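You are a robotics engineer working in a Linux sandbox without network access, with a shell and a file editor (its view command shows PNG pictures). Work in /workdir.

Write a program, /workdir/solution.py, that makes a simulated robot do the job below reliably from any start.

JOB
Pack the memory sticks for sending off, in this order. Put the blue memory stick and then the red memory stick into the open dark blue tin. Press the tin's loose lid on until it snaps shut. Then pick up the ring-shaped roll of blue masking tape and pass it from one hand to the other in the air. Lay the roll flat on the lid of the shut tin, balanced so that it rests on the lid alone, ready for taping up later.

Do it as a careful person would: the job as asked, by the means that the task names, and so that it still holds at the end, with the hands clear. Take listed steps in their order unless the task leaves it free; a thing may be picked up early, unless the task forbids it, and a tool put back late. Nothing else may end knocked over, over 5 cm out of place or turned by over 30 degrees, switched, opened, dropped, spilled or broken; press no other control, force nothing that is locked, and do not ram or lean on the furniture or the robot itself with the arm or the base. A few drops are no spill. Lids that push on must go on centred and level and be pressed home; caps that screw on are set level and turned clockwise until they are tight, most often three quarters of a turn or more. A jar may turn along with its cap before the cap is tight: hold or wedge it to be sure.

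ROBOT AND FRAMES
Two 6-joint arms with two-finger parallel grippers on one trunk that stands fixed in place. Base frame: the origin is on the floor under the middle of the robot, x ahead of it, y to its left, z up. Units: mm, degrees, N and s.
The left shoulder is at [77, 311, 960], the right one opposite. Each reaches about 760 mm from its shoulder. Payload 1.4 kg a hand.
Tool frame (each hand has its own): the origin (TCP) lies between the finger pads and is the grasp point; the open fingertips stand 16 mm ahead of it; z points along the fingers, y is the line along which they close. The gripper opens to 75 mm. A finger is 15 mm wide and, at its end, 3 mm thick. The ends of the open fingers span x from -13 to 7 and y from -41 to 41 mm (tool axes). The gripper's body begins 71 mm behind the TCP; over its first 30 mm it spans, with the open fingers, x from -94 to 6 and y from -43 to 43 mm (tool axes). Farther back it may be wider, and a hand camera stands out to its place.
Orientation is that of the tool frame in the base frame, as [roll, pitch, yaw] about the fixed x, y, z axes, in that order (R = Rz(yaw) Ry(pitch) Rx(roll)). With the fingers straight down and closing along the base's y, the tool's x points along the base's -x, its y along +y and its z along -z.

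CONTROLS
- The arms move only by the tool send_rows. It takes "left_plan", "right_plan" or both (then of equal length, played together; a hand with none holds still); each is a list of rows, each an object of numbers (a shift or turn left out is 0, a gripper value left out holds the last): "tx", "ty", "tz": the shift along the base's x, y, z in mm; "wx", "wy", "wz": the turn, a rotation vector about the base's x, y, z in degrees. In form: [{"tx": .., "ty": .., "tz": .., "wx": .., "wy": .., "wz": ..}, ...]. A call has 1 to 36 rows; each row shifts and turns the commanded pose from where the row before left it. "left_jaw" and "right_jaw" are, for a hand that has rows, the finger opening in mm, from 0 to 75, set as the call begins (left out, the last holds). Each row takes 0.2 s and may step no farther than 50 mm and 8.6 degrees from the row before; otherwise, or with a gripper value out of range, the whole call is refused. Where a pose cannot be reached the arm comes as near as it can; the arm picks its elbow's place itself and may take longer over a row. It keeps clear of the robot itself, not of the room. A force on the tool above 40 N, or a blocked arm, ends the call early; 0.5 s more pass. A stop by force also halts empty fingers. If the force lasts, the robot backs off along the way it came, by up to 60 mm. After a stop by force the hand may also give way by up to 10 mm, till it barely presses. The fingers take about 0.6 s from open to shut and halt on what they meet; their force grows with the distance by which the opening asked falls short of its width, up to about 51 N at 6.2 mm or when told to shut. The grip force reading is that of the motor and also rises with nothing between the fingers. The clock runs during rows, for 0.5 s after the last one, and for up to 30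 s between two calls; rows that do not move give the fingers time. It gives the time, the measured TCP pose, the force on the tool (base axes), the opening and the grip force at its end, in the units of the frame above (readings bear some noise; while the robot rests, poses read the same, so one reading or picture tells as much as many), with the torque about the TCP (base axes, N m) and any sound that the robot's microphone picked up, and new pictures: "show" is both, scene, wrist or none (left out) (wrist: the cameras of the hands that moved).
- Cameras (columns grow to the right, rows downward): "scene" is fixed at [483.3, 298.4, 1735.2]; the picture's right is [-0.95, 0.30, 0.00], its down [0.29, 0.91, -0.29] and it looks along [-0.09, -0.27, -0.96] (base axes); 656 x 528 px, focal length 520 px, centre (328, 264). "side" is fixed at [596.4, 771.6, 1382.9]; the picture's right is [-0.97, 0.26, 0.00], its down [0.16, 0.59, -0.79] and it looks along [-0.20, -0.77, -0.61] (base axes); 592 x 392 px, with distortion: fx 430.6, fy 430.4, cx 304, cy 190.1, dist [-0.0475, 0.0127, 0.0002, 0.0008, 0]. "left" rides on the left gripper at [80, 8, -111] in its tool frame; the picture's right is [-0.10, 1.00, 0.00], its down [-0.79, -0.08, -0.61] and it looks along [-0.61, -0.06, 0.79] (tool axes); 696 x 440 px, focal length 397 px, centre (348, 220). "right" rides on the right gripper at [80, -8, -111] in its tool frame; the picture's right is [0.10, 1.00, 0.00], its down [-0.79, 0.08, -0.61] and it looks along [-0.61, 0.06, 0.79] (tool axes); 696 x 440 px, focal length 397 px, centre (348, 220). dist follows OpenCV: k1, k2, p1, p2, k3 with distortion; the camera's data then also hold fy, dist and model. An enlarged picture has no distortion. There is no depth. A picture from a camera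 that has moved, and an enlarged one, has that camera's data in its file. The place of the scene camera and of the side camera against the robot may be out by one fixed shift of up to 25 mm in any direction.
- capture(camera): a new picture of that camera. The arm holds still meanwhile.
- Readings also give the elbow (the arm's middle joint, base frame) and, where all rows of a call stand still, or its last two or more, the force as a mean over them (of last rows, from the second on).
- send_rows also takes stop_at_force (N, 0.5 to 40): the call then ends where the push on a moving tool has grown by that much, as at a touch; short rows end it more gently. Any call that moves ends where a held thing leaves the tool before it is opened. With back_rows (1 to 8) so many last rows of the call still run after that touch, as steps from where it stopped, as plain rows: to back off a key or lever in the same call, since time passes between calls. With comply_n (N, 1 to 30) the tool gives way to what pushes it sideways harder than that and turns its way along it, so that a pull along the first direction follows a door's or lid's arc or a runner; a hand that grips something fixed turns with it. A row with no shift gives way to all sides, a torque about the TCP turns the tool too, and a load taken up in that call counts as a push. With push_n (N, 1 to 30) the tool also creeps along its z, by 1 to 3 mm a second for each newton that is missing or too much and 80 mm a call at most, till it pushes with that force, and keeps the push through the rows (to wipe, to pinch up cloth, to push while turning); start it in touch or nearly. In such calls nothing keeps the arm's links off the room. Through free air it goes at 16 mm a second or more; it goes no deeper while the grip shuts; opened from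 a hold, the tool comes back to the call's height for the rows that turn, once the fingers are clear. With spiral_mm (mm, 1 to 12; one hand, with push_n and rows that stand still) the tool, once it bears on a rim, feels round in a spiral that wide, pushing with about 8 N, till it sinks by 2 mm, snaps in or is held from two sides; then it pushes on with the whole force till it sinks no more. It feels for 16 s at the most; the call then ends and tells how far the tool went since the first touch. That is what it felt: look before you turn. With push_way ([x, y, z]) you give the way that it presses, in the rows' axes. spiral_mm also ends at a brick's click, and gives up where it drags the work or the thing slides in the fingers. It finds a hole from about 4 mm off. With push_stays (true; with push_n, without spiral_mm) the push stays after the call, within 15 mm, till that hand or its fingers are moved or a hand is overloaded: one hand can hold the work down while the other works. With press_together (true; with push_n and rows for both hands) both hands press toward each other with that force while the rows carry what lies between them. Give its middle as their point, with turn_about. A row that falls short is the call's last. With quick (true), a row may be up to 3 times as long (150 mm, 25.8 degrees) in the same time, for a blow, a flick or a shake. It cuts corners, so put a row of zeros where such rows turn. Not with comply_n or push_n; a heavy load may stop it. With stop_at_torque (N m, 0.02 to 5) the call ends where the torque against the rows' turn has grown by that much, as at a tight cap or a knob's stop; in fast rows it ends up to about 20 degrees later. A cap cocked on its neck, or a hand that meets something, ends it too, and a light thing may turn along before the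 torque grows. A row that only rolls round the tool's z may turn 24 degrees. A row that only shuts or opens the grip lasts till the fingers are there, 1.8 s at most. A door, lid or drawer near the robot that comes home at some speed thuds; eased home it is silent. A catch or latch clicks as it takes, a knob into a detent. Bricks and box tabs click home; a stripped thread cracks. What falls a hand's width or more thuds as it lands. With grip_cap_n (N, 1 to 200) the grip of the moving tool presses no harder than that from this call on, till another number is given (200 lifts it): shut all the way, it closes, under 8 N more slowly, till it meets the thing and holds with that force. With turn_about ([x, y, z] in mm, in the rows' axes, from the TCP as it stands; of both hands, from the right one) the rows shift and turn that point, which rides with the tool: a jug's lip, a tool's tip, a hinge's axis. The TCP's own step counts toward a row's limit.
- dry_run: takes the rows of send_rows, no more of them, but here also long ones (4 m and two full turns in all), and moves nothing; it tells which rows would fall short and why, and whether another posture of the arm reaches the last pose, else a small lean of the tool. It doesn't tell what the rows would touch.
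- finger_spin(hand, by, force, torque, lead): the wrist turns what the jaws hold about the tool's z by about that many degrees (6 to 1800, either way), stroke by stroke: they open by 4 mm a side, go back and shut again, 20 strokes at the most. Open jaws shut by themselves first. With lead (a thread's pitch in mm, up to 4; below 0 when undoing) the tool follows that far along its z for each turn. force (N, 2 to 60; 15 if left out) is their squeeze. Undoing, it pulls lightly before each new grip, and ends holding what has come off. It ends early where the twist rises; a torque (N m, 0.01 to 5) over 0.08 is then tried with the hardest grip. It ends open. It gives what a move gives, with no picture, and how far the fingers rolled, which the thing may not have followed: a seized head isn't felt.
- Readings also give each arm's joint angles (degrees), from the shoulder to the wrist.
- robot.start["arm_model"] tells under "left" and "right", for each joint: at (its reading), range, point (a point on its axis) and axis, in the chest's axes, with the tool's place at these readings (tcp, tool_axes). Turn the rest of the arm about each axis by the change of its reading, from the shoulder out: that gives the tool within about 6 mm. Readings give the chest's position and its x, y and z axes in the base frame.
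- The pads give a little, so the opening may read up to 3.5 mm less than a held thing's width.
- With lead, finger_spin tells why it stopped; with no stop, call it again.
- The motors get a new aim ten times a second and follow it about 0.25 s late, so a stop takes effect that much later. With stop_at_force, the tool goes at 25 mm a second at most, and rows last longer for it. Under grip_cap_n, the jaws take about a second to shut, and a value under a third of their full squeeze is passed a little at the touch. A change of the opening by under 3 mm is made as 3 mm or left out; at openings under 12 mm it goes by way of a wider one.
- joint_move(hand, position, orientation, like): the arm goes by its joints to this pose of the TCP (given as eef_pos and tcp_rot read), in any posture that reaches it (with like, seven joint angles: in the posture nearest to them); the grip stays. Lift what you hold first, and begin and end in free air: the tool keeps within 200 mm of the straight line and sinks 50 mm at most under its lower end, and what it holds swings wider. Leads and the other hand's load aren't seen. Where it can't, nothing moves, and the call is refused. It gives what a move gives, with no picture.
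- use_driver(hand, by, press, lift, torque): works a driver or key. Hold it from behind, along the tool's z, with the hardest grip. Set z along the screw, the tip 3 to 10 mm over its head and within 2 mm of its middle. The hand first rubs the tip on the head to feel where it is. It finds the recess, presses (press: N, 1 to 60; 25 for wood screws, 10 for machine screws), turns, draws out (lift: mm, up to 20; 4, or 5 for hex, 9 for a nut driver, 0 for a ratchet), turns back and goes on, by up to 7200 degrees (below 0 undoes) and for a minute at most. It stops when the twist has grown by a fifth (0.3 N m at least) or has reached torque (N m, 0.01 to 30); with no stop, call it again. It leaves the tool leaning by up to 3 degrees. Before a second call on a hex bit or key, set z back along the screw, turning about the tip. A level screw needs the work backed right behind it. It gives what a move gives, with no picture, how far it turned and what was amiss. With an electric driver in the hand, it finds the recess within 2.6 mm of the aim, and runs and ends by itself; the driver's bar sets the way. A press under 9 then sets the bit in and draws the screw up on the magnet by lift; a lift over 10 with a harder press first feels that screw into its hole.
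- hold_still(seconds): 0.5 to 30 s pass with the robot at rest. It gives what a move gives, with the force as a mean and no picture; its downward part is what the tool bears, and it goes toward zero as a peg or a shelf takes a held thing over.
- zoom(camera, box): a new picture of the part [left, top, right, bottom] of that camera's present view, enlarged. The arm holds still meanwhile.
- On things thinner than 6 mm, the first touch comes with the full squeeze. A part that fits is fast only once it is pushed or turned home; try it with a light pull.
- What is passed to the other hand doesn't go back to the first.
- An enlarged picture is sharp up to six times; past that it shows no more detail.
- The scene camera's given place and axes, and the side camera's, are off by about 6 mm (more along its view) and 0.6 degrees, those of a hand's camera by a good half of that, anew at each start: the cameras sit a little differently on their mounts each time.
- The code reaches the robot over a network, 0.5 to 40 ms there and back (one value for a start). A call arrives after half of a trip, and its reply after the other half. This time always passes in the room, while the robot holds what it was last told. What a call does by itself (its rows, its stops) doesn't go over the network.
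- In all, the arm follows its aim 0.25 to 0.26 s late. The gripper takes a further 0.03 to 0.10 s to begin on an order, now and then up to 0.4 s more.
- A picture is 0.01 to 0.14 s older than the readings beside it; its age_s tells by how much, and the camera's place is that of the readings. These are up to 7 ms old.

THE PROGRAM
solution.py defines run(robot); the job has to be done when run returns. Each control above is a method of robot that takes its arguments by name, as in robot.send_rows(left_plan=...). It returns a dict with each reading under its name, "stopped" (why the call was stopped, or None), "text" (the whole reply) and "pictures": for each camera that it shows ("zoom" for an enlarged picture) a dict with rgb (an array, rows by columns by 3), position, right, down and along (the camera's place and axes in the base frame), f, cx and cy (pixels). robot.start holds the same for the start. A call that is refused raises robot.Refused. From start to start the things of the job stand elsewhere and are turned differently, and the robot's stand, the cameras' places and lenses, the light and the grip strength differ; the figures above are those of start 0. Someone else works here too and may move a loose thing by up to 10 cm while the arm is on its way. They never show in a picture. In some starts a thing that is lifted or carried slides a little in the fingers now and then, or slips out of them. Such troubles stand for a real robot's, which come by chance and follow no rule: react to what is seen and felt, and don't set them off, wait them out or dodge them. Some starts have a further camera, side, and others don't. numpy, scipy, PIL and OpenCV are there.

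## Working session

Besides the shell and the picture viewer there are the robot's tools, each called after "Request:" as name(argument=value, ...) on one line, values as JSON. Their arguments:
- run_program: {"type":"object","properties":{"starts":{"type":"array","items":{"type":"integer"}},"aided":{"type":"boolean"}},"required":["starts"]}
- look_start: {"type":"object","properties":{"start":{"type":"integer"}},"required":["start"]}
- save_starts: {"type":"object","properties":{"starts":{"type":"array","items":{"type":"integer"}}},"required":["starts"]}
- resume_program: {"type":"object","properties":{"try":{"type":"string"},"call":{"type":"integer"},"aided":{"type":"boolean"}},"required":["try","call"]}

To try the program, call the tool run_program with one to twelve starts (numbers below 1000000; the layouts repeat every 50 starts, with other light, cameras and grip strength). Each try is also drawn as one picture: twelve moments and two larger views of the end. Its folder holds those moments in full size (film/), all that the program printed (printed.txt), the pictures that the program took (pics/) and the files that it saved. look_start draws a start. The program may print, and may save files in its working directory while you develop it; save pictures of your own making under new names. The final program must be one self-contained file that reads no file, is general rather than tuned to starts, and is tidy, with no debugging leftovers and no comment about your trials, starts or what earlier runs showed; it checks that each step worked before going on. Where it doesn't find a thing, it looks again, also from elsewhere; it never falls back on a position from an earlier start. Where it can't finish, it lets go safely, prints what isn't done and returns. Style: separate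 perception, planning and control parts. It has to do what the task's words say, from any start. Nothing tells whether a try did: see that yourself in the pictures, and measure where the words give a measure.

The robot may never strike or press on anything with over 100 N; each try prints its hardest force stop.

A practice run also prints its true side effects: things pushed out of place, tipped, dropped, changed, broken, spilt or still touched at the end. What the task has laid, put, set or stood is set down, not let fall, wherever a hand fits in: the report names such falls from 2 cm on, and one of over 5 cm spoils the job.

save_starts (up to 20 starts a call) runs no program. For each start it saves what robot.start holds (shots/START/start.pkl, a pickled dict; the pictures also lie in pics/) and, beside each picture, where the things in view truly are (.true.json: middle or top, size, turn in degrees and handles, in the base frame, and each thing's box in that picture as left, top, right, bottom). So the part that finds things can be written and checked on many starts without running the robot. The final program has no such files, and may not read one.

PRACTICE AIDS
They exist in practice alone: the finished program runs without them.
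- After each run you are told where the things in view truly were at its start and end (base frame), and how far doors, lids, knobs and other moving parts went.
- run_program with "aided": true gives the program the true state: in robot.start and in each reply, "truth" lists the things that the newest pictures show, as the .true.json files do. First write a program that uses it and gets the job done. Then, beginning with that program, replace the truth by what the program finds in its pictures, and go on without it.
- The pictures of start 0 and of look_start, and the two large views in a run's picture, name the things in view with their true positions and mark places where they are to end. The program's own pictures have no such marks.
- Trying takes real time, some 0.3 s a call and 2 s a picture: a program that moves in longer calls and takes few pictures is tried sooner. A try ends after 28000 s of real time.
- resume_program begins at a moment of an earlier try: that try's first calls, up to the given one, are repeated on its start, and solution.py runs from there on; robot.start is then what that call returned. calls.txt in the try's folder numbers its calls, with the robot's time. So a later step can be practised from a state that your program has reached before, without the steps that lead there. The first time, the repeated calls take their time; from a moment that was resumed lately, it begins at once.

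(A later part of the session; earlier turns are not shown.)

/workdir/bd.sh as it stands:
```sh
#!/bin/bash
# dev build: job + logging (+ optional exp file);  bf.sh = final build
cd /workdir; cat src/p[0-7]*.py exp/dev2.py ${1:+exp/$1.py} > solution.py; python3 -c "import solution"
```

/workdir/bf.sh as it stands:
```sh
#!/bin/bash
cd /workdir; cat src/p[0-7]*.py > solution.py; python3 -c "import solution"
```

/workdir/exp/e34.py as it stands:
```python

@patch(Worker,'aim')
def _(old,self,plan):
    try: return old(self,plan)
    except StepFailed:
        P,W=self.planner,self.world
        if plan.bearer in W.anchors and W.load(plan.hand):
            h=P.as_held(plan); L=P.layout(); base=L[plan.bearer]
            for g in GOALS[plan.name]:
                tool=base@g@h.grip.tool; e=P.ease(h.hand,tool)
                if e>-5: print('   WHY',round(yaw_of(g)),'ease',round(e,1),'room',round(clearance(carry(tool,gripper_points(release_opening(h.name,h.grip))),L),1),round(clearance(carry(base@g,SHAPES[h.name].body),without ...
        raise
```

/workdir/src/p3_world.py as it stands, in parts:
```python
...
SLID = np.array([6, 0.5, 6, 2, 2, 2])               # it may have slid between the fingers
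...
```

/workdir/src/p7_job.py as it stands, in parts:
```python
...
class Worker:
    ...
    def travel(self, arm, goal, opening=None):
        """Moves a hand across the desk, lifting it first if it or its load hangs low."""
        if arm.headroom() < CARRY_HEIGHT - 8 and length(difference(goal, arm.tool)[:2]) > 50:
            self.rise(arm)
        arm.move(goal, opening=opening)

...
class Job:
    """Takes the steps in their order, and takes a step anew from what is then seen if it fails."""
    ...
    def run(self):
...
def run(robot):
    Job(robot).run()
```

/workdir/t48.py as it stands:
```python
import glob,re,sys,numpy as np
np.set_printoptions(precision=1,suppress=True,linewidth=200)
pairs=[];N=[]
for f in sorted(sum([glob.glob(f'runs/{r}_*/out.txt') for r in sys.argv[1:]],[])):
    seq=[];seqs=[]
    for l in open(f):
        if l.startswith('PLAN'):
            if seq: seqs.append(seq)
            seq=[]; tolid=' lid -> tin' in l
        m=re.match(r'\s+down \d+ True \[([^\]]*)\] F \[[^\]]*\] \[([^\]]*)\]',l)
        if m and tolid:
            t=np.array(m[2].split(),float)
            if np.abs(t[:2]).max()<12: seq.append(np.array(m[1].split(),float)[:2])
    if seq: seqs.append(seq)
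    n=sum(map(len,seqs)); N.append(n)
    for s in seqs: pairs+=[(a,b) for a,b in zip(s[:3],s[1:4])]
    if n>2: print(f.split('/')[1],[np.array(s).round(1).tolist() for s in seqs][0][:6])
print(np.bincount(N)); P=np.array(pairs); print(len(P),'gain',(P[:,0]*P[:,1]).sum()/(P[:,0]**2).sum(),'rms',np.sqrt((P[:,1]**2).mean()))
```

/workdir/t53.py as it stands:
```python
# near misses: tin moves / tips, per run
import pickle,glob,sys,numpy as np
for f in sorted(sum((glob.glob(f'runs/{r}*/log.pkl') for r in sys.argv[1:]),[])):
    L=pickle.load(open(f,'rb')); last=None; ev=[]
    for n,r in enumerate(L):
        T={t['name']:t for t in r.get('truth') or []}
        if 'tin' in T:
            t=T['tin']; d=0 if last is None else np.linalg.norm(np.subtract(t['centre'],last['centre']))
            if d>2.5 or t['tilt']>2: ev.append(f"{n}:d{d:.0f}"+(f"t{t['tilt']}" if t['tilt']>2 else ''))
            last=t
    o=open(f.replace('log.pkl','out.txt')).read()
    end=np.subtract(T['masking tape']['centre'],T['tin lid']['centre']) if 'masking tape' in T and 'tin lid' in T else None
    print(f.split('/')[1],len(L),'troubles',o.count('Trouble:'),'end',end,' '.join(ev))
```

Request:
run_program(starts=[6016,6304,6406,6510,6614,6718,6820,6923,7025,7127,7229,7332], aided=true)

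```text
start 6016: the program ran to its end; ended at 201 s after 132 calls; force stops 0; side effects: none; picture: runs/041_start6016/film.png
truly, at the start (base frame, mm): memory stick middle [500.0, 48.0, 754.0], turned 0.0 degrees; tin middle [500.0, -127.0, 758.0], turned -58.0 degrees; memory stick middle [510.0, -312.0, 754.0], turned 0.0 degrees; masking tape middle [468.0, 219.0, 762.0], turned 20.0 degrees; tin lid middle [510.0, -230.0, 751.0], turned 0.0 degrees; memory card middle [670.0, 417.0, 772.0], turned -90.0 degrees; memory card middle [670.0, 451.0, 772.0], turned -90.0 degrees; memory card middle [670.0, 383.0, 772.0], turned -90.0 degrees
truly, at the end (base frame, mm): memory stick middle [506.0, -121.0, 758.0], turned 33.0 degrees; tin middle [497.0, -126.0, 758.0], turned -57.0 degrees; memory stick middle [484.0, -133.0, 758.0], turned 33.0 degrees; masking tape middle [496.0, -128.0, 783.0], turned 42.0 degrees; tin lid middle [497.0, -126.0, 769.0], turned -58.0 degrees
truly, parts that move: top pedestal drawer slides from 0 (shut) to 455 (open) mm: 0 at the start, 0 to 0 on the way, 0 at the end; recorder level wheel turns from 0 (shut) to 270 (open) degrees: 135 at the start, 135 to 135 on the way, 135 at the end; field recorder stop key slides from 0 (shut) to 2 (open) mm: -0 at the start, -0 to -0 on the way, -0 at the end; field recorder record key slides from 0 (shut) to 2 (open) mm: -0 at the start, -0 to -0 on the way, -0 at the end; recorder power switch slides from 0 (shut) to 8 (open) mm: 0 at the start, 0 to 0 on the way, 0 at the end; test key slides from 0 (shut) to 2 (open) mm: -0 at the start, -0 to -0 on the way, -0 at the end; middle pedestal drawer slides from 0 (shut) to 455 (open) mm: 0 at the start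, 0 to 0 on the way, 0 at the end
END calls 132 clock 200.7 real 245

start 6304: the program ran to its end; ended at 250 s after 149 calls; force stops 0; side effects: none; picture: runs/041_start6304/film.png
truly, at the start (base frame, mm): memory stick middle [550.0, 98.0, 754.0], turned 0.0 degrees; tin middle [475.0, -27.0, 758.0], turned 77.0 degrees; memory stick middle [560.0, -262.0, 754.0], turned 0.0 degrees; masking tape middle [616.0, 254.0, 762.0], turned -3.0 degrees; tin lid middle [560.0, -180.0, 751.0], turned 0.0 degrees
truly, at the end (base frame, mm): memory stick middle [466.0, -27.0, 758.0], turned -12.0 degrees; tin middle [476.0, -34.0, 758.0], turned 76.0 degrees; memory stick middle [487.0, -37.0, 758.0], turned -16.0 degrees; masking tape middle [475.0, -34.0, 783.0], turned 16.0 degrees; tin lid middle [476.0, -34.0, 769.0], turned 76.0 degrees
truly, parts that move: recorder level wheel turns from 0 (shut) to 270 (open) degrees: 135 at the start, 135 to 135 on the way, 135 at the end; field recorder stop key slides from 0 (shut) to 2 (open) mm: -0 at the start, -0 to -0 on the way, -0 at the end; top pedestal drawer slides from 0 (shut) to 455 (open) mm: 0 at the start, 0 to 0 on the way, 0 at the end; field recorder record key slides from 0 (shut) to 2 (open) mm: -0 at the start, -0 to -0 on the way, -0 at the end; recorder power switch slides from 0 (shut) to 8 (open) mm: 0 at the start, 0 to 0 on the way, 0 at the end; tester switch turns from -12 (shut) to 12 (open) degrees: -12 at the start, -12 to -12 on the way, -12 at the end; test key slides from 0 (shut) to 2 (open) mm: -0 at the start, -0 to -0 on the way, -0 at the end; middle pedestal drawer slides from 0 (shut) to 455 (open) mm: 0 at the start, 0 to 0 on the way, 0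 at the end
END calls 149 clock 250.0 real 325

start 6406: the program ran to its end; ended at 218 s after 147 calls; force stops 0; side effects: none; picture: runs/041_start6406/film.png
truly, at the start (base frame, mm): memory stick middle [500.0, 48.0, 754.0], turned 0.0 degrees; tin middle [427.0, -104.0, 758.0], turned -58.0 degrees; memory stick middle [510.0, -312.0, 754.0], turned 0.0 degrees; masking tape middle [515.0, 201.0, 762.0], turned -172.0 degrees; tin lid middle [510.0, -230.0, 751.0], turned 0.0 degrees; memory card middle [670.0, 417.0, 772.0], turned -90.0 degrees; memory card middle [670.0, 451.0, 772.0], turned -90.0 degrees; memory card middle [670.0, 383.0, 772.0], turned -90.0 degrees; card rack middle [670.0, 400.0, 759.0], turned -90.0 degrees; memory card middle [670.0, 349.0, 772.0], turned -90.0 degrees; solid state drive middle [644.0, 630.0, 808.0], turned -90.0 degrees
truly, at the end (base frame, mm): memory stick middle [420.0, -108.0, 758.0], turned 32.0 degrees; tin middle [429.0, -99.0, 758.0], turned -59.0 degrees; memory stick middle [441.0, -93.0, 758.0], turned 32.0 degrees; masking tape middle [426.0, -102.0, 783.0], turned -150.0 degrees; tin lid middle [429.0, -99.0, 769.0], turned -58.0 degrees
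truly, parts that move: top pedestal drawer slides from 0 (shut) to 455 (open) mm: 0 at the start, 0 to 0 on the way, 0 at the end; recorder level wheel turns from 0 (shut) to 270 (open) degrees: 135 at the start, 135 to 135 on the way, 135 at the end; field recorder stop key slides from 0 (shut) to 2 (open) mm: -0 at the start, -0 to -0 on the way, -0 at the end; field recorder record key slides from 0 (shut) to 2 (open) mm: -0 at the start, -0 to -0 on the way, -0 at the end; recorder power switch slides from 0 (shut) to 8 (open) mm: 0 at the start, 0 to 0 on the way, 0 at the end; middle pedestal drawer slides from 0 (shut) to 455 (open) mm: 0 at the start, 0 to 0 on the way, 0 at the end
END calls 147 clock 218.1 real 265

start 6510: the program ran to its end; ended at 225 s after 135 calls; force stops 0; side effects: none; picture: runs/041_start6510/film.png
truly, at the start (base frame, mm): memory stick middle [550.0, 48.0, 754.0], turned 0.0 degrees; tin middle [506.0, -108.0, 758.0], turned -105.0 degrees; memory stick middle [560.0, -312.0, 754.0], turned 0.0 degrees; masking tape middle [599.0, 216.0, 762.0], turned 33.0 degrees; tin lid middle [560.0, -230.0, 751.0], turned 0.0 degrees
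truly, at the end (base frame, mm): memory stick middle [521.0, -108.0, 758.0], turned -15.0 degrees; tin middle [508.0, -105.0, 758.0], turned -105.0 degrees; memory stick middle [495.0, -104.0, 758.0], turned -15.0 degrees; masking tape middle [506.0, -106.0, 783.0], turned -26.0 degrees; tin lid middle [508.0, -105.0, 769.0], turned 75.0 degrees
truly, parts that move: top pedestal drawer slides from 0 (shut) to 455 (open) mm: 0 at the start, 0 to 0 on the way, 0 at the end; recorder level wheel turns from 0 (shut) to 270 (open) degrees: 135 at the start, 135 to 135 on the way, 135 at the end; field recorder stop key slides from 0 (shut) to 2 (open) mm: -0 at the start, -0 to -0 on the way, -0 at the end; field recorder record key slides from 0 (shut) to 2 (open) mm: -0 at the start, -0 to -0 on the way, -0 at the end; recorder power switch slides from 0 (shut) to 8 (open) mm: 0 at the start, 0 to 0 on the way, 0 at the end; middle pedestal drawer slides from 0 (shut) to 455 (open) mm: 0 at the start, 0 to 0 on the way, 0 at the end
Trouble: the red stick is not under the hand.
Trouble: the red stick is not where it was.
END calls 135 clock 224.7 real 277

start 6614: the program ran to its end; ended at 252 s after 137 calls; force stops 0; side effects: none; picture: runs/041_start6614/film.png
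truly, at the start (base frame, mm): memory stick middle [450.0, 98.0, 754.0], turned 0.0 degrees; tin middle [478.0, 16.0, 758.0], turned -1.0 degrees; memory stick middle [460.0, -262.0, 754.0], turned 0.0 degrees; masking tape middle [364.0, 289.0, 762.0], turned -136.0 degrees; tin lid middle [460.0, -180.0, 751.0], turned 0.0 degrees; memory card middle [620.0, 467.0, 772.0], turned -90.0 degrees; memory card middle [620.0, 501.0, 772.0], turned -90.0 degrees; memory card middle [620.0, 433.0, 772.0], turned -90.0 degrees; memory card middle [620.0, 399.0, 772.0], turned -90.0 degrees; card rack middle [620.0, 450.0, 759.0], turned -90.0 degrees
truly, at the end (base frame, mm): memory stick middle [474.0, 28.0, 758.0], turned -91.0 degrees; tin middle [475.0, 16.0, 758.0], turned -1.0 degrees; memory stick middle [474.0, 7.0, 758.0], turned 89.0 degrees; masking tape middle [475.0, 15.0, 783.0], turned -116.0 degrees; tin lid middle [475.0, 16.0, 769.0], turned -1.0 degrees; memory card middle [620.0, 467.0, 772.0], turned -90.0 degrees; memory card middle [620.0, 433.0, 772.0], turned -90.0 degrees; memory card middle [620.0, 501.0, 772.0], turned -90.0 degrees; memory card middle [620.0, 399.0, 772.0], turned -90.0 degrees; card rack middle [620.0, 450.0, 759.0], turned -90.0 degrees
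truly, parts that move: recorder level wheel turns from 0 (shut) to 270 (open) degrees: 135 at the start, 135 to 135 on the way, 135 at the end; field recorder stop key slides from 0 (shut) to 2 (open) mm: -0 at the start, -0 to -0 on the way, -0 at the end; field recorder record key slides from 0 (shut) to 2 (open) mm: -0 at the start, -0 to -0 on the way, -0 at the end; recorder power switch slides from 0 (shut) to 8 (open) mm: 0 at the start, 0 to 0 on the way, 0 at the end; top pedestal drawer slides from 0 (shut) to 455 (open) mm: 0 at the start, 0 to 0 on the way, 0 at the end; test key slides from 0 (shut) to 2 (open) mm: -0 at the start, -0 to -0 on the way, -0 at the end; tester switch turns from -12 (shut) to 12 (open) degrees: -12 at the start, -12 to -12 on the way, -12 at the end
END calls 137 clock 251.9 real 300

start 6718: the program ran to its end; ended at 293 s after 156 calls; force stops 0; side effects: none; picture: runs/041_start6718/film.png
truly, at the start (base frame, mm): memory stick middle [550.0, 148.0, 754.0], turned 0.0 degrees; tin middle [562.0, 57.0, 758.0], turned 162.0 degrees; memory stick middle [560.0, -212.0, 754.0], turned 0.0 degrees; masking tape middle [568.0, 340.0, 762.0], turned -105.0 degrees; tin lid middle [560.0, -130.0, 751.0], turned 0.0 degrees; memory card middle [720.0, 517.0, 772.0], turned -90.0 degrees
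truly, at the end (base frame, mm): memory stick middle [515.0, 8.0, 758.0], turned -109.0 degrees; tin middle [516.0, 20.0, 758.0], turned 162.0 degrees; memory stick middle [521.0, 31.0, 758.0], turned 72.0 degrees; masking tape middle [517.0, 19.0, 783.0], turned -102.0 degrees; tin lid middle [516.0, 20.0, 769.0], turned -19.0 degrees
truly, parts that move: recorder level wheel turns from 0 (shut) to 270 (open) degrees: 135 at the start, 135 to 135 on the way, 135 at the end; field recorder stop key slides from 0 (shut) to 2 (open) mm: -0 at the start, -0 to -0 on the way, -0 at the end; field recorder record key slides from 0 (shut) to 2 (open) mm: -0 at the start, -0 to -0 on the way, -0 at the end; recorder power switch slides from 0 (shut) to 8 (open) mm: 0 at the start, 0 to 0 on the way, 0 at the end; top pedestal drawer slides from 0 (shut) to 455 (open) mm: 0 at the start, 0 to 0 on the way, 0 at the end
END calls 156 clock 293.2 real 360

start 6820: the program ran to its end; ended at 271 s after 166 calls; force stops 0; side effects: none; picture: runs/041_start6820/film.png
truly, at the start (base frame, mm): memory stick middle [450.0, 148.0, 754.0], turned 0.0 degrees; tin middle [463.0, -35.0, 758.0], turned 54.0 degrees; memory stick middle [460.0, -212.0, 754.0], turned 0.0 degrees; masking tape middle [395.0, 327.0, 762.0], turned -36.0 degrees; tin lid middle [460.0, -130.0, 751.0], turned 0.0 degrees; memory card middle [620.0, 483.0, 772.0], turned -90.0 degrees; memory card middle [620.0, 449.0, 772.0], turned -90.0 degrees; memory card middle [620.0, 517.0, 772.0], turned -90.0 degrees; memory card middle [620.0, 551.0, 772.0], turned -90.0 degrees; card rack middle [620.0, 500.0, 759.0], turned -90.0 degrees; patch lead plug middle [635.0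, 50.0, 756.0], turned -112.0 degrees; recorder power switch middle [652.0, 372.0, 792.0], slid to 0.0 (shut 0.0, open 8.0)
truly, at the end (base frame, mm): memory stick middle [457.0, -26.0, 758.0], turned -37.0 degrees; tin middle [469.0, -30.0, 758.0], turned 54.0 degrees; memory stick middle [478.0, -40.0, 758.0], turned -35.0 degrees; masking tape middle [467.0, -35.0, 783.0], turned -14.0 degrees; tin lid middle [469.0, -30.0, 769.0], turned 54.0 degrees; card rack middle [620.0, 500.0, 759.0], turned -90.0 degrees
truly, parts that move: recorder power switch slides from 0 (shut) to 8 (open) mm: 0 at the start, 0 to 0 on the way, 0 at the end; top pedestal drawer slides from 0 (shut) to 455 (open) mm: 0 at the start, 0 to 0 on the way, 0 at the end; recorder level wheel turns from 0 (shut) to 270 (open) degrees: 135 at the start, 135 to 135 on the way, 135 at the end; field recorder stop key slides from 0 (shut) to 2 (open) mm: -0 at the start, -0 to -0 on the way, -0 at the end; field recorder record key slides from 0 (shut) to 2 (open) mm: -0 at the start, -0 to -0 on the way, -0 at the end; tester switch turns from -12 (shut) to 12 (open) degrees: -12 at the start, -12 to -12 on the way, -12 at the end; test key slides from 0 (shut) to 2 (open) mm: -0 at the start, -0 to -0 on the way, -0 at the end; copy station switch turns from -12 (shut) to 12 (open) degrees: -12 at the start, -12 to -12 on the way, -12 at the end
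END calls 166 clock 270.8 real 347

start 6923: the program ran to its end; ended at 253 s after 132 calls; force stops 0; side effects: none; picture: runs/041_start6923/film.png
truly, at the start (base frame, mm): memory stick middle [500.0, 148.0, 754.0], turned 0.0 degrees; tin middle [462.0, 23.0, 758.0], turned -2.0 degrees; memory stick middle [510.0, -212.0, 754.0], turned 0.0 degrees; masking tape middle [478.0, 359.0, 762.0], turned 95.0 degrees; tin lid middle [510.0, -130.0, 751.0], turned 0.0 degrees; patch lead plug middle [685.0, 160.0, 756.0], turned 112.0 degrees; field recorder stop key middle [700.0, 296.0, 790.0], slid to -0.0 (shut 0.0, open 2.0); field recorder record key middle [700.0, 328.0, 790.0], slid to -0.0 (shut 0.0, open 2.0); recorder power switch middle [702.0, 372.0, 792.0], slid to 0.0 (shut 0.0, open 8.0); recorder level wheel middle [720.0, 266.0, 771.0], turned to 135.0 degrees (shut 0.0, open 270.0); patch lead plug middle [685.0, 50.0, 756.0], turned -112.0 degrees; memory card middle [670.0, 449.0, 772.0], turned -90.0 degrees; patch lead middle [724.0, 107.0, 753.0]; memory card middle [670.0, 483.0, 772.0], turned -90.0 degrees; field recorder middle [768.0, 330.0, 769.0], turned -90.0 degrees
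truly, at the end (base frame, mm): memory stick middle [514.0, 43.0, 758.0], turned -90.0 degrees; tin middle [514.0, 34.0, 758.0], turned 1.0 degrees; memory stick middle [516.0, 22.0, 758.0], turned 87.0 degrees; masking tape middle [514.0, 32.0, 783.0], turned 128.0 degrees; tin lid middle [514.0, 34.0, 769.0], turned 0.0 degrees
truly, parts that move: field recorder stop key slides from 0 (shut) to 2 (open) mm: -0 at the start, -0 to -0 on the way, -0 at the end; field recorder record key slides from 0 (shut) to 2 (open) mm: -0 at the start, -0 to -0 on the way, -0 at the end; recorder power switch slides from 0 (shut) to 8 (open) mm: 0 at the start, 0 to 0 on the way, 0 at the end; recorder level wheel turns from 0 (shut) to 270 (open) degrees: 135 at the start, 135 to 135 on the way, 135 at the end; top pedestal drawer slides from 0 (shut) to 455 (open) mm: 0 at the start, 0 to 0 on the way, 0 at the end; test key slides from 0 (shut) to 2 (open) mm: -0 at the start, -0 to -0 on the way, -0 at the end
END calls 132 clock 253.3 real 295

start 7025: the program ran to its end; ended at 283 s after 163 calls; force stops 0; side effects: none; picture: runs/041_start7025/film.png
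truly, at the start (base frame, mm): memory stick middle [500.0, 98.0, 754.0], turned 0.0 degrees; tin middle [541.0, -39.0, 758.0], turned 116.0 degrees; memory stick middle [510.0, -262.0, 754.0], turned 0.0 degrees; masking tape middle [420.0, 268.0, 762.0], turned 66.0 degrees; tin lid middle [510.0, -180.0, 751.0], turned 0.0 degrees; patch lead plug middle [685.0, 110.0, 756.0], turned 112.0 degrees; field recorder stop key middle [700.0, 246.0, 790.0], slid to -0.0 (shut 0.0, open 2.0); field recorder record key middle [700.0, 278.0, 790.0], slid to -0.0 (shut 0.0, open 2.0); recorder power switch middle [702.0, 322.0, 792.0], slid to 0.0 (shut 0.0, open 8.0); recorder level wheel middle [720.0, 216.0, 771.0], turned to 135.0 degrees (shut 0.0, open 270.0); patch lead plug middle [685.0, 0.0, 756.0], turned -112.0 degrees; memory card middle [670.0, 399.0, 772.0], turned -90.0 degrees; patch lead middle [724.0, 57.0, 753.0]; memory card middle [670.0, 433.0, 772.0], turned -90.0 degrees; field recorder middle [768.0, 280.0, 769.0], turned -90.0 degrees
truly, at the end (base frame, mm): memory stick middle [519.0, -50.0, 758.0], turned 26.0 degrees; tin middle [506.0, -55.0, 758.0], turned 116.0 degrees; memory stick middle [496.0, -63.0, 758.0], turned 26.0 degrees; masking tape middle [507.0, -59.0, 783.0], turned 80.0 degrees; tin lid middle [506.0, -55.0, 769.0], turned 115.0 degrees
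truly, parts that move: field recorder stop key slides from 0 (shut) to 2 (open) mm: -0 at the start, -0 to -0 on the way, -0 at the end; field recorder record key slides from 0 (shut) to 2 (open) mm: -0 at the start, -0 to -0 on the way, -0 at the end; recorder power switch slides from 0 (shut) to 8 (open) mm: 0 at the start, 0 to 0 on the way, 0 at the end; recorder level wheel turns from 0 (shut) to 270 (open) degrees: 135 at the start, 135 to 135 on the way, 135 at the end; top pedestal drawer slides from 0 (shut) to 455 (open) mm: 0 at the start, 0 to 0 on the way, 0 at the end; test key slides from 0 (shut) to 2 (open) mm: -0 at the start, -0 to -0 on the way, -0 at the end
END calls 163 clock 282.8 real 341

start 7127: the program ran to its end; ended at 263 s after 150 calls; force stops 0; side effects: none; picture: runs/041_start7127/film.png
truly, at the start (base frame, mm): memory stick middle [500.0, 148.0, 754.0], turned 0.0 degrees; tin middle [507.0, 41.0, 758.0], turned 119.0 degrees; memory stick middle [510.0, -212.0, 754.0], turned 0.0 degrees; masking tape middle [471.0, 339.0, 762.0], turned -117.0 degrees; tin lid middle [510.0, -130.0, 751.0], turned 0.0 degrees
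truly, at the end (base frame, mm): memory stick middle [423.0, 34.0, 758.0], turned 30.0 degrees; tin middle [434.0, 42.0, 758.0], turned 120.0 degrees; memory stick middle [446.0, 46.0, 758.0], turned 31.0 degrees; masking tape middle [433.0, 39.0, 783.0], turned -79.0 degrees; tin lid middle [434.0, 42.0, 769.0], turned 121.0 degrees
truly, parts that move: recorder level wheel turns from 0 (shut) to 270 (open) degrees: 135 at the start, 135 to 135 on the way, 135 at the end; field recorder stop key slides from 0 (shut) to 2 (open) mm: -0 at the start, -0 to -0 on the way, -0 at the end; field recorder record key slides from 0 (shut) to 2 (open) mm: -0 at the start, -0 to -0 on the way, -0 at the end; recorder power switch slides from 0 (shut) to 8 (open) mm: 0 at the start, 0 to 0 on the way, 0 at the end; top pedestal drawer slides from 0 (shut) to 455 (open) mm: 0 at the start, 0 to 0 on the way, 0 at the end
END calls 150 clock 263.1 real 320

start 7229: the program ran to its end; ended at 244 s after 131 calls; force stops 0; side effects: none; picture: runs/041_start7229/film.png
truly, at the start (base frame, mm): memory stick middle [450.0, 148.0, 754.0], turned 0.0 degrees; tin middle [398.0, -65.0, 758.0], turned -176.0 degrees; memory stick middle [460.0, -212.0, 754.0], turned 0.0 degrees; masking tape middle [348.0, 156.0, 762.0], turned -100.0 degrees; tin lid middle [460.0, -130.0, 751.0], turned 0.0 degrees; memory card middle [620.0, 449.0, 772.0], turned -90.0 degrees; memory card middle [620.0, 483.0, 772.0], turned -90.0 degrees; memory card middle [620.0, 517.0, 772.0], turned -90.0 degrees; card rack middle [620.0, 500.0, 759.0], turned -90.0 degrees; memory card middle [620.0, 551.0, 772.0], turned -90.0 degrees; recorder power switch middle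 [652.0, 372.0, 792.0], slid to 0.0 (shut 0.0, open 8.0); field recorder record key middle [650.0, 328.0, 790.0], slid to -0.0 (shut 0.0, open 2.0); field recorder stop key middle [650.0, 296.0, 790.0], slid to -0.0 (shut 0.0, open 2.0); patch lead plug middle [635.0, 50.0, 756.0], turned -112.0 degrees; solid state drive middle [594.0, 730.0, 808.0], turned -90.0 degrees
truly, at the end (base frame, mm): memory stick middle [392.0, -54.0, 758.0], turned -87.0 degrees; tin middle [395.0, -67.0, 758.0], turned -175.0 degrees; memory stick middle [395.0, -81.0, 758.0], turned 93.0 degrees; masking tape middle [394.0, -62.0, 783.0], turned -126.0 degrees; tin lid middle [395.0, -67.0, 769.0], turned 4.0 degrees
truly, parts that move: recorder power switch slides from 0 (shut) to 8 (open) mm: 0 at the start, 0 to 0 on the way, 0 at the end; field recorder record key slides from 0 (shut) to 2 (open) mm: -0 at the start, -0 to -0 on the way, -0 at the end; field recorder stop key slides from 0 (shut) to 2 (open) mm: -0 at the start, -0 to -0 on the way, -0 at the end; top pedestal drawer slides from 0 (shut) to 455 (open) mm: 0 at the start, 0 to 0 on the way, 0 at the end; recorder level wheel turns from 0 (shut) to 270 (open) degrees: 135 at the start, 135 to 135 on the way, 135 at the end; tester switch turns from -12 (shut) to 12 (open) degrees: -12 at the start, -12 to -12 on the way, -12 at the end; test key slides from 0 (shut) to 2 (open) mm: -0 at the start, -0 to -0 on the way, -0 at the end
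Trouble: the red stick is not under the hand.
END calls 131 clock 244.4 real 298

start 7332: the program ran to its end; ended at 242 s after 142 calls; force stops 0; side effects: none; picture: runs/041_start7332/film.png
truly, at the start (base frame, mm): memory stick middle [450.0, 148.0, 754.0], turned 0.0 degrees; tin middle [388.0, -23.0, 758.0], turned -149.0 degrees; memory stick middle [460.0, -212.0, 754.0], turned 0.0 degrees; masking tape middle [447.0, 379.0, 762.0], turned -118.0 degrees; tin lid middle [460.0, -130.0, 751.0], turned 0.0 degrees; memory card middle [620.0, 551.0, 772.0], turned -90.0 degrees; memory card middle [620.0, 517.0, 772.0], turned -90.0 degrees; memory card middle [620.0, 483.0, 772.0], turned -90.0 degrees; card rack middle [620.0, 500.0, 759.0], turned -90.0 degrees; memory card middle [620.0, 449.0, 772.0], turned -90.0 degrees; solid state drive middle [594.0, 730.0, 808.0], turned -90.0 degrees; patch lead plug middle [635.0, 50.0, 756.0], turned -112.0 degrees; recorder power switch middle [652.0, 372.0, 792.0], slid to 0.0 (shut 0.0, open 8.0); drive rack middle [630.0, 730.0, 764.0], turned 0.0 degrees; field recorder record key middle [650.0, 328.0, 790.0], slid to -0.0 (shut 0.0, open 2.0); field recorder stop key middle [650.0, 296.0, 790.0], slid to -0.0 (shut 0.0, open 2.0)
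truly, at the end (base frame, mm): memory stick middle [383.0, -13.0, 758.0], turned -59.0 degrees; tin middle [390.0, -22.0, 758.0], turned -149.0 degrees; memory stick middle [395.0, -33.0, 758.0], turned 121.0 degrees; masking tape middle [388.0, -25.0, 783.0], turned -76.0 degrees; tin lid middle [390.0, -22.0, 769.0], turned 32.0 degrees; memory card middle [620.0, 449.0, 772.0], turned -90.0 degrees; memory card middle [620.0, 483.0, 772.0], turned -90.0 degrees; memory card middle [620.0, 517.0, 772.0], turned -90.0 degrees; card rack middle [620.0, 500.0, 759.0], turned -90.0 degrees
truly, parts that move: recorder power switch slides from 0 (shut) to 8 (open) mm: 0 at the start, 0 to 0 on the way, 0 at the end; field recorder record key slides from 0 (shut) to 2 (open) mm: -0 at the start, -0 to -0 on the way, -0 at the end; field recorder stop key slides from 0 (shut) to 2 (open) mm: -0 at the start, -0 to -0 on the way, -0 at the end; top pedestal drawer slides from 0 (shut) to 455 (open) mm: 0 at the start, 0 to 0 on the way, 0 at the end; recorder level wheel turns from 0 (shut) to 270 (open) degrees: 135 at the start, 135 to 135 on the way, 135 at the end; test key slides from 0 (shut) to 2 (open) mm: -0 at the start, -0 to -0 on the way, -0 at the end
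END calls 142 clock 242.4 real 299
```

```bash
cd /workdir; python3 t53.py 041 | cut -c1-130; python3 t48.py 041 | tail -2
```

```text
041_start6016 133 troubles 0 end [-1. -2. 14.] 33:d3
041_start6304 150 troubles 0 end [-1.  0. 14.] 32:d5
041_start6406 148 troubles 0 end [-3. -3. 14.] 34:d4
041_start6510 136 troubles 2 end [-2. -1. 14.] 68:d4
041_start6614 138 troubles 0 end [ 0. -1. 14.] 48:d3
041_start6718 157 troubles 0 end [ 1. -1. 14.] 19:d37 21:d54 22:d27 24:d29 25:d27 27:d15 49:d4
041_start6820 167 troubles 0 end [-2. -5. 14.] 28:d4 49:d4
041_start6923 133 troubles 0 end [ 0. -2. 14.] 10:d55 53:d3
041_start7025 164 troubles 0 end [ 1. -4. 14.] 23:d37 25:d38 26:d27 28:d12
041_start7127 151 troubles 0 end [-1. -3. 14.] 9:d73
041_start7229 132 troubles 1 end [-1.  5. 14.] 58:d3
041_start7332 143 troubles 0 end [-2. -3. 14.] 
[0 3 6 2 0 1]
13 gain 0.18166638837869428 rms 1.1418608294560917
```

View /workdir/runs/041_start7127/film.png

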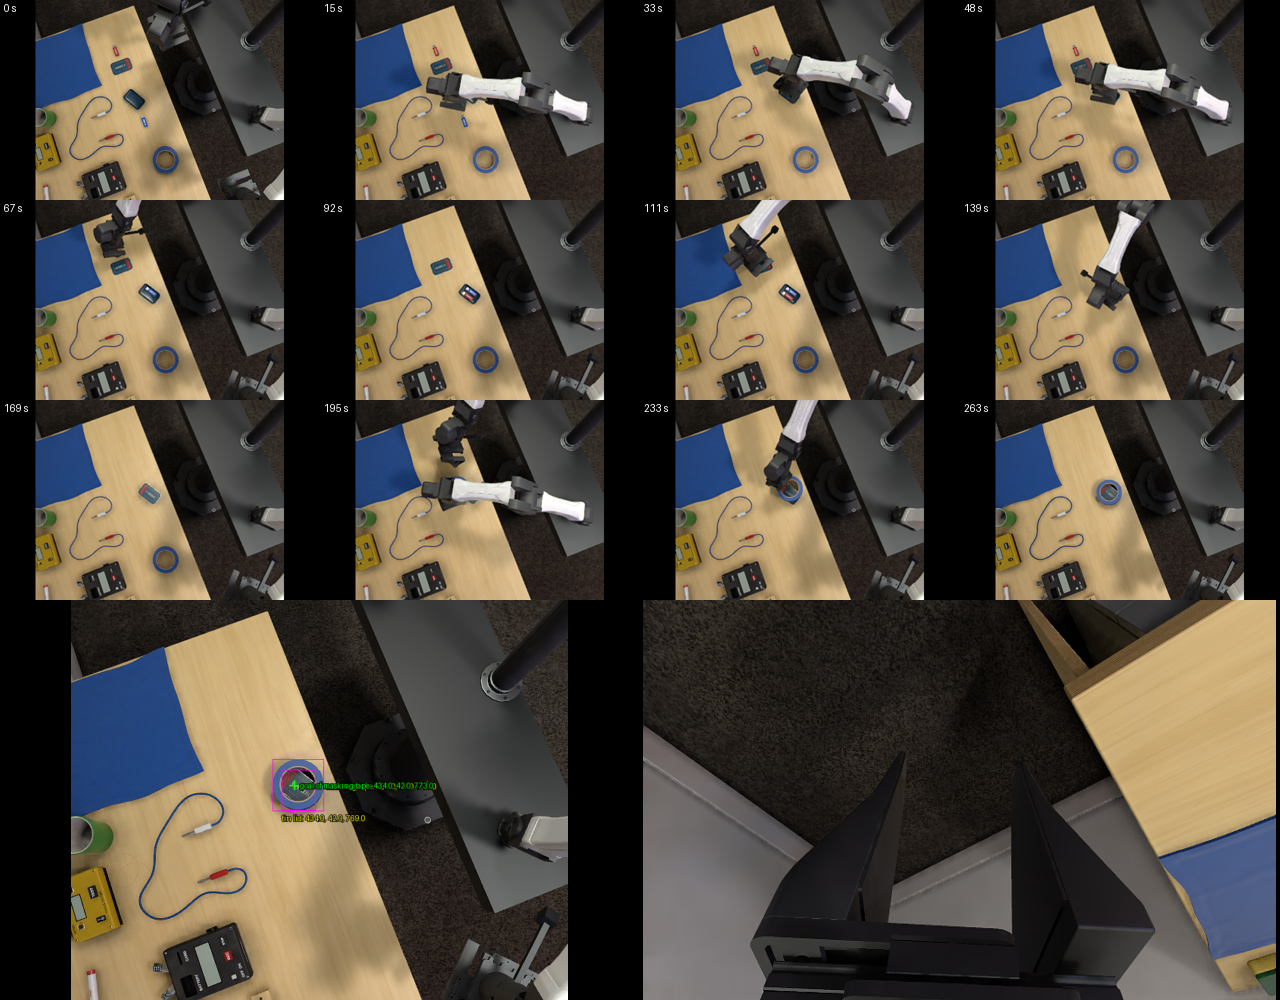

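```bash
cd /workdir; cat exp/e34.py > exp/e40.py; cat >> exp/e40.py <<'E'

def main(robot):
    robot.start=dict(robot.start,pictures={k:v for k,v in robot.start['pictures'].items() if k!='side'})
    Job(robot).run()
E
./bd.sh e40
```

```text
(no output)
```

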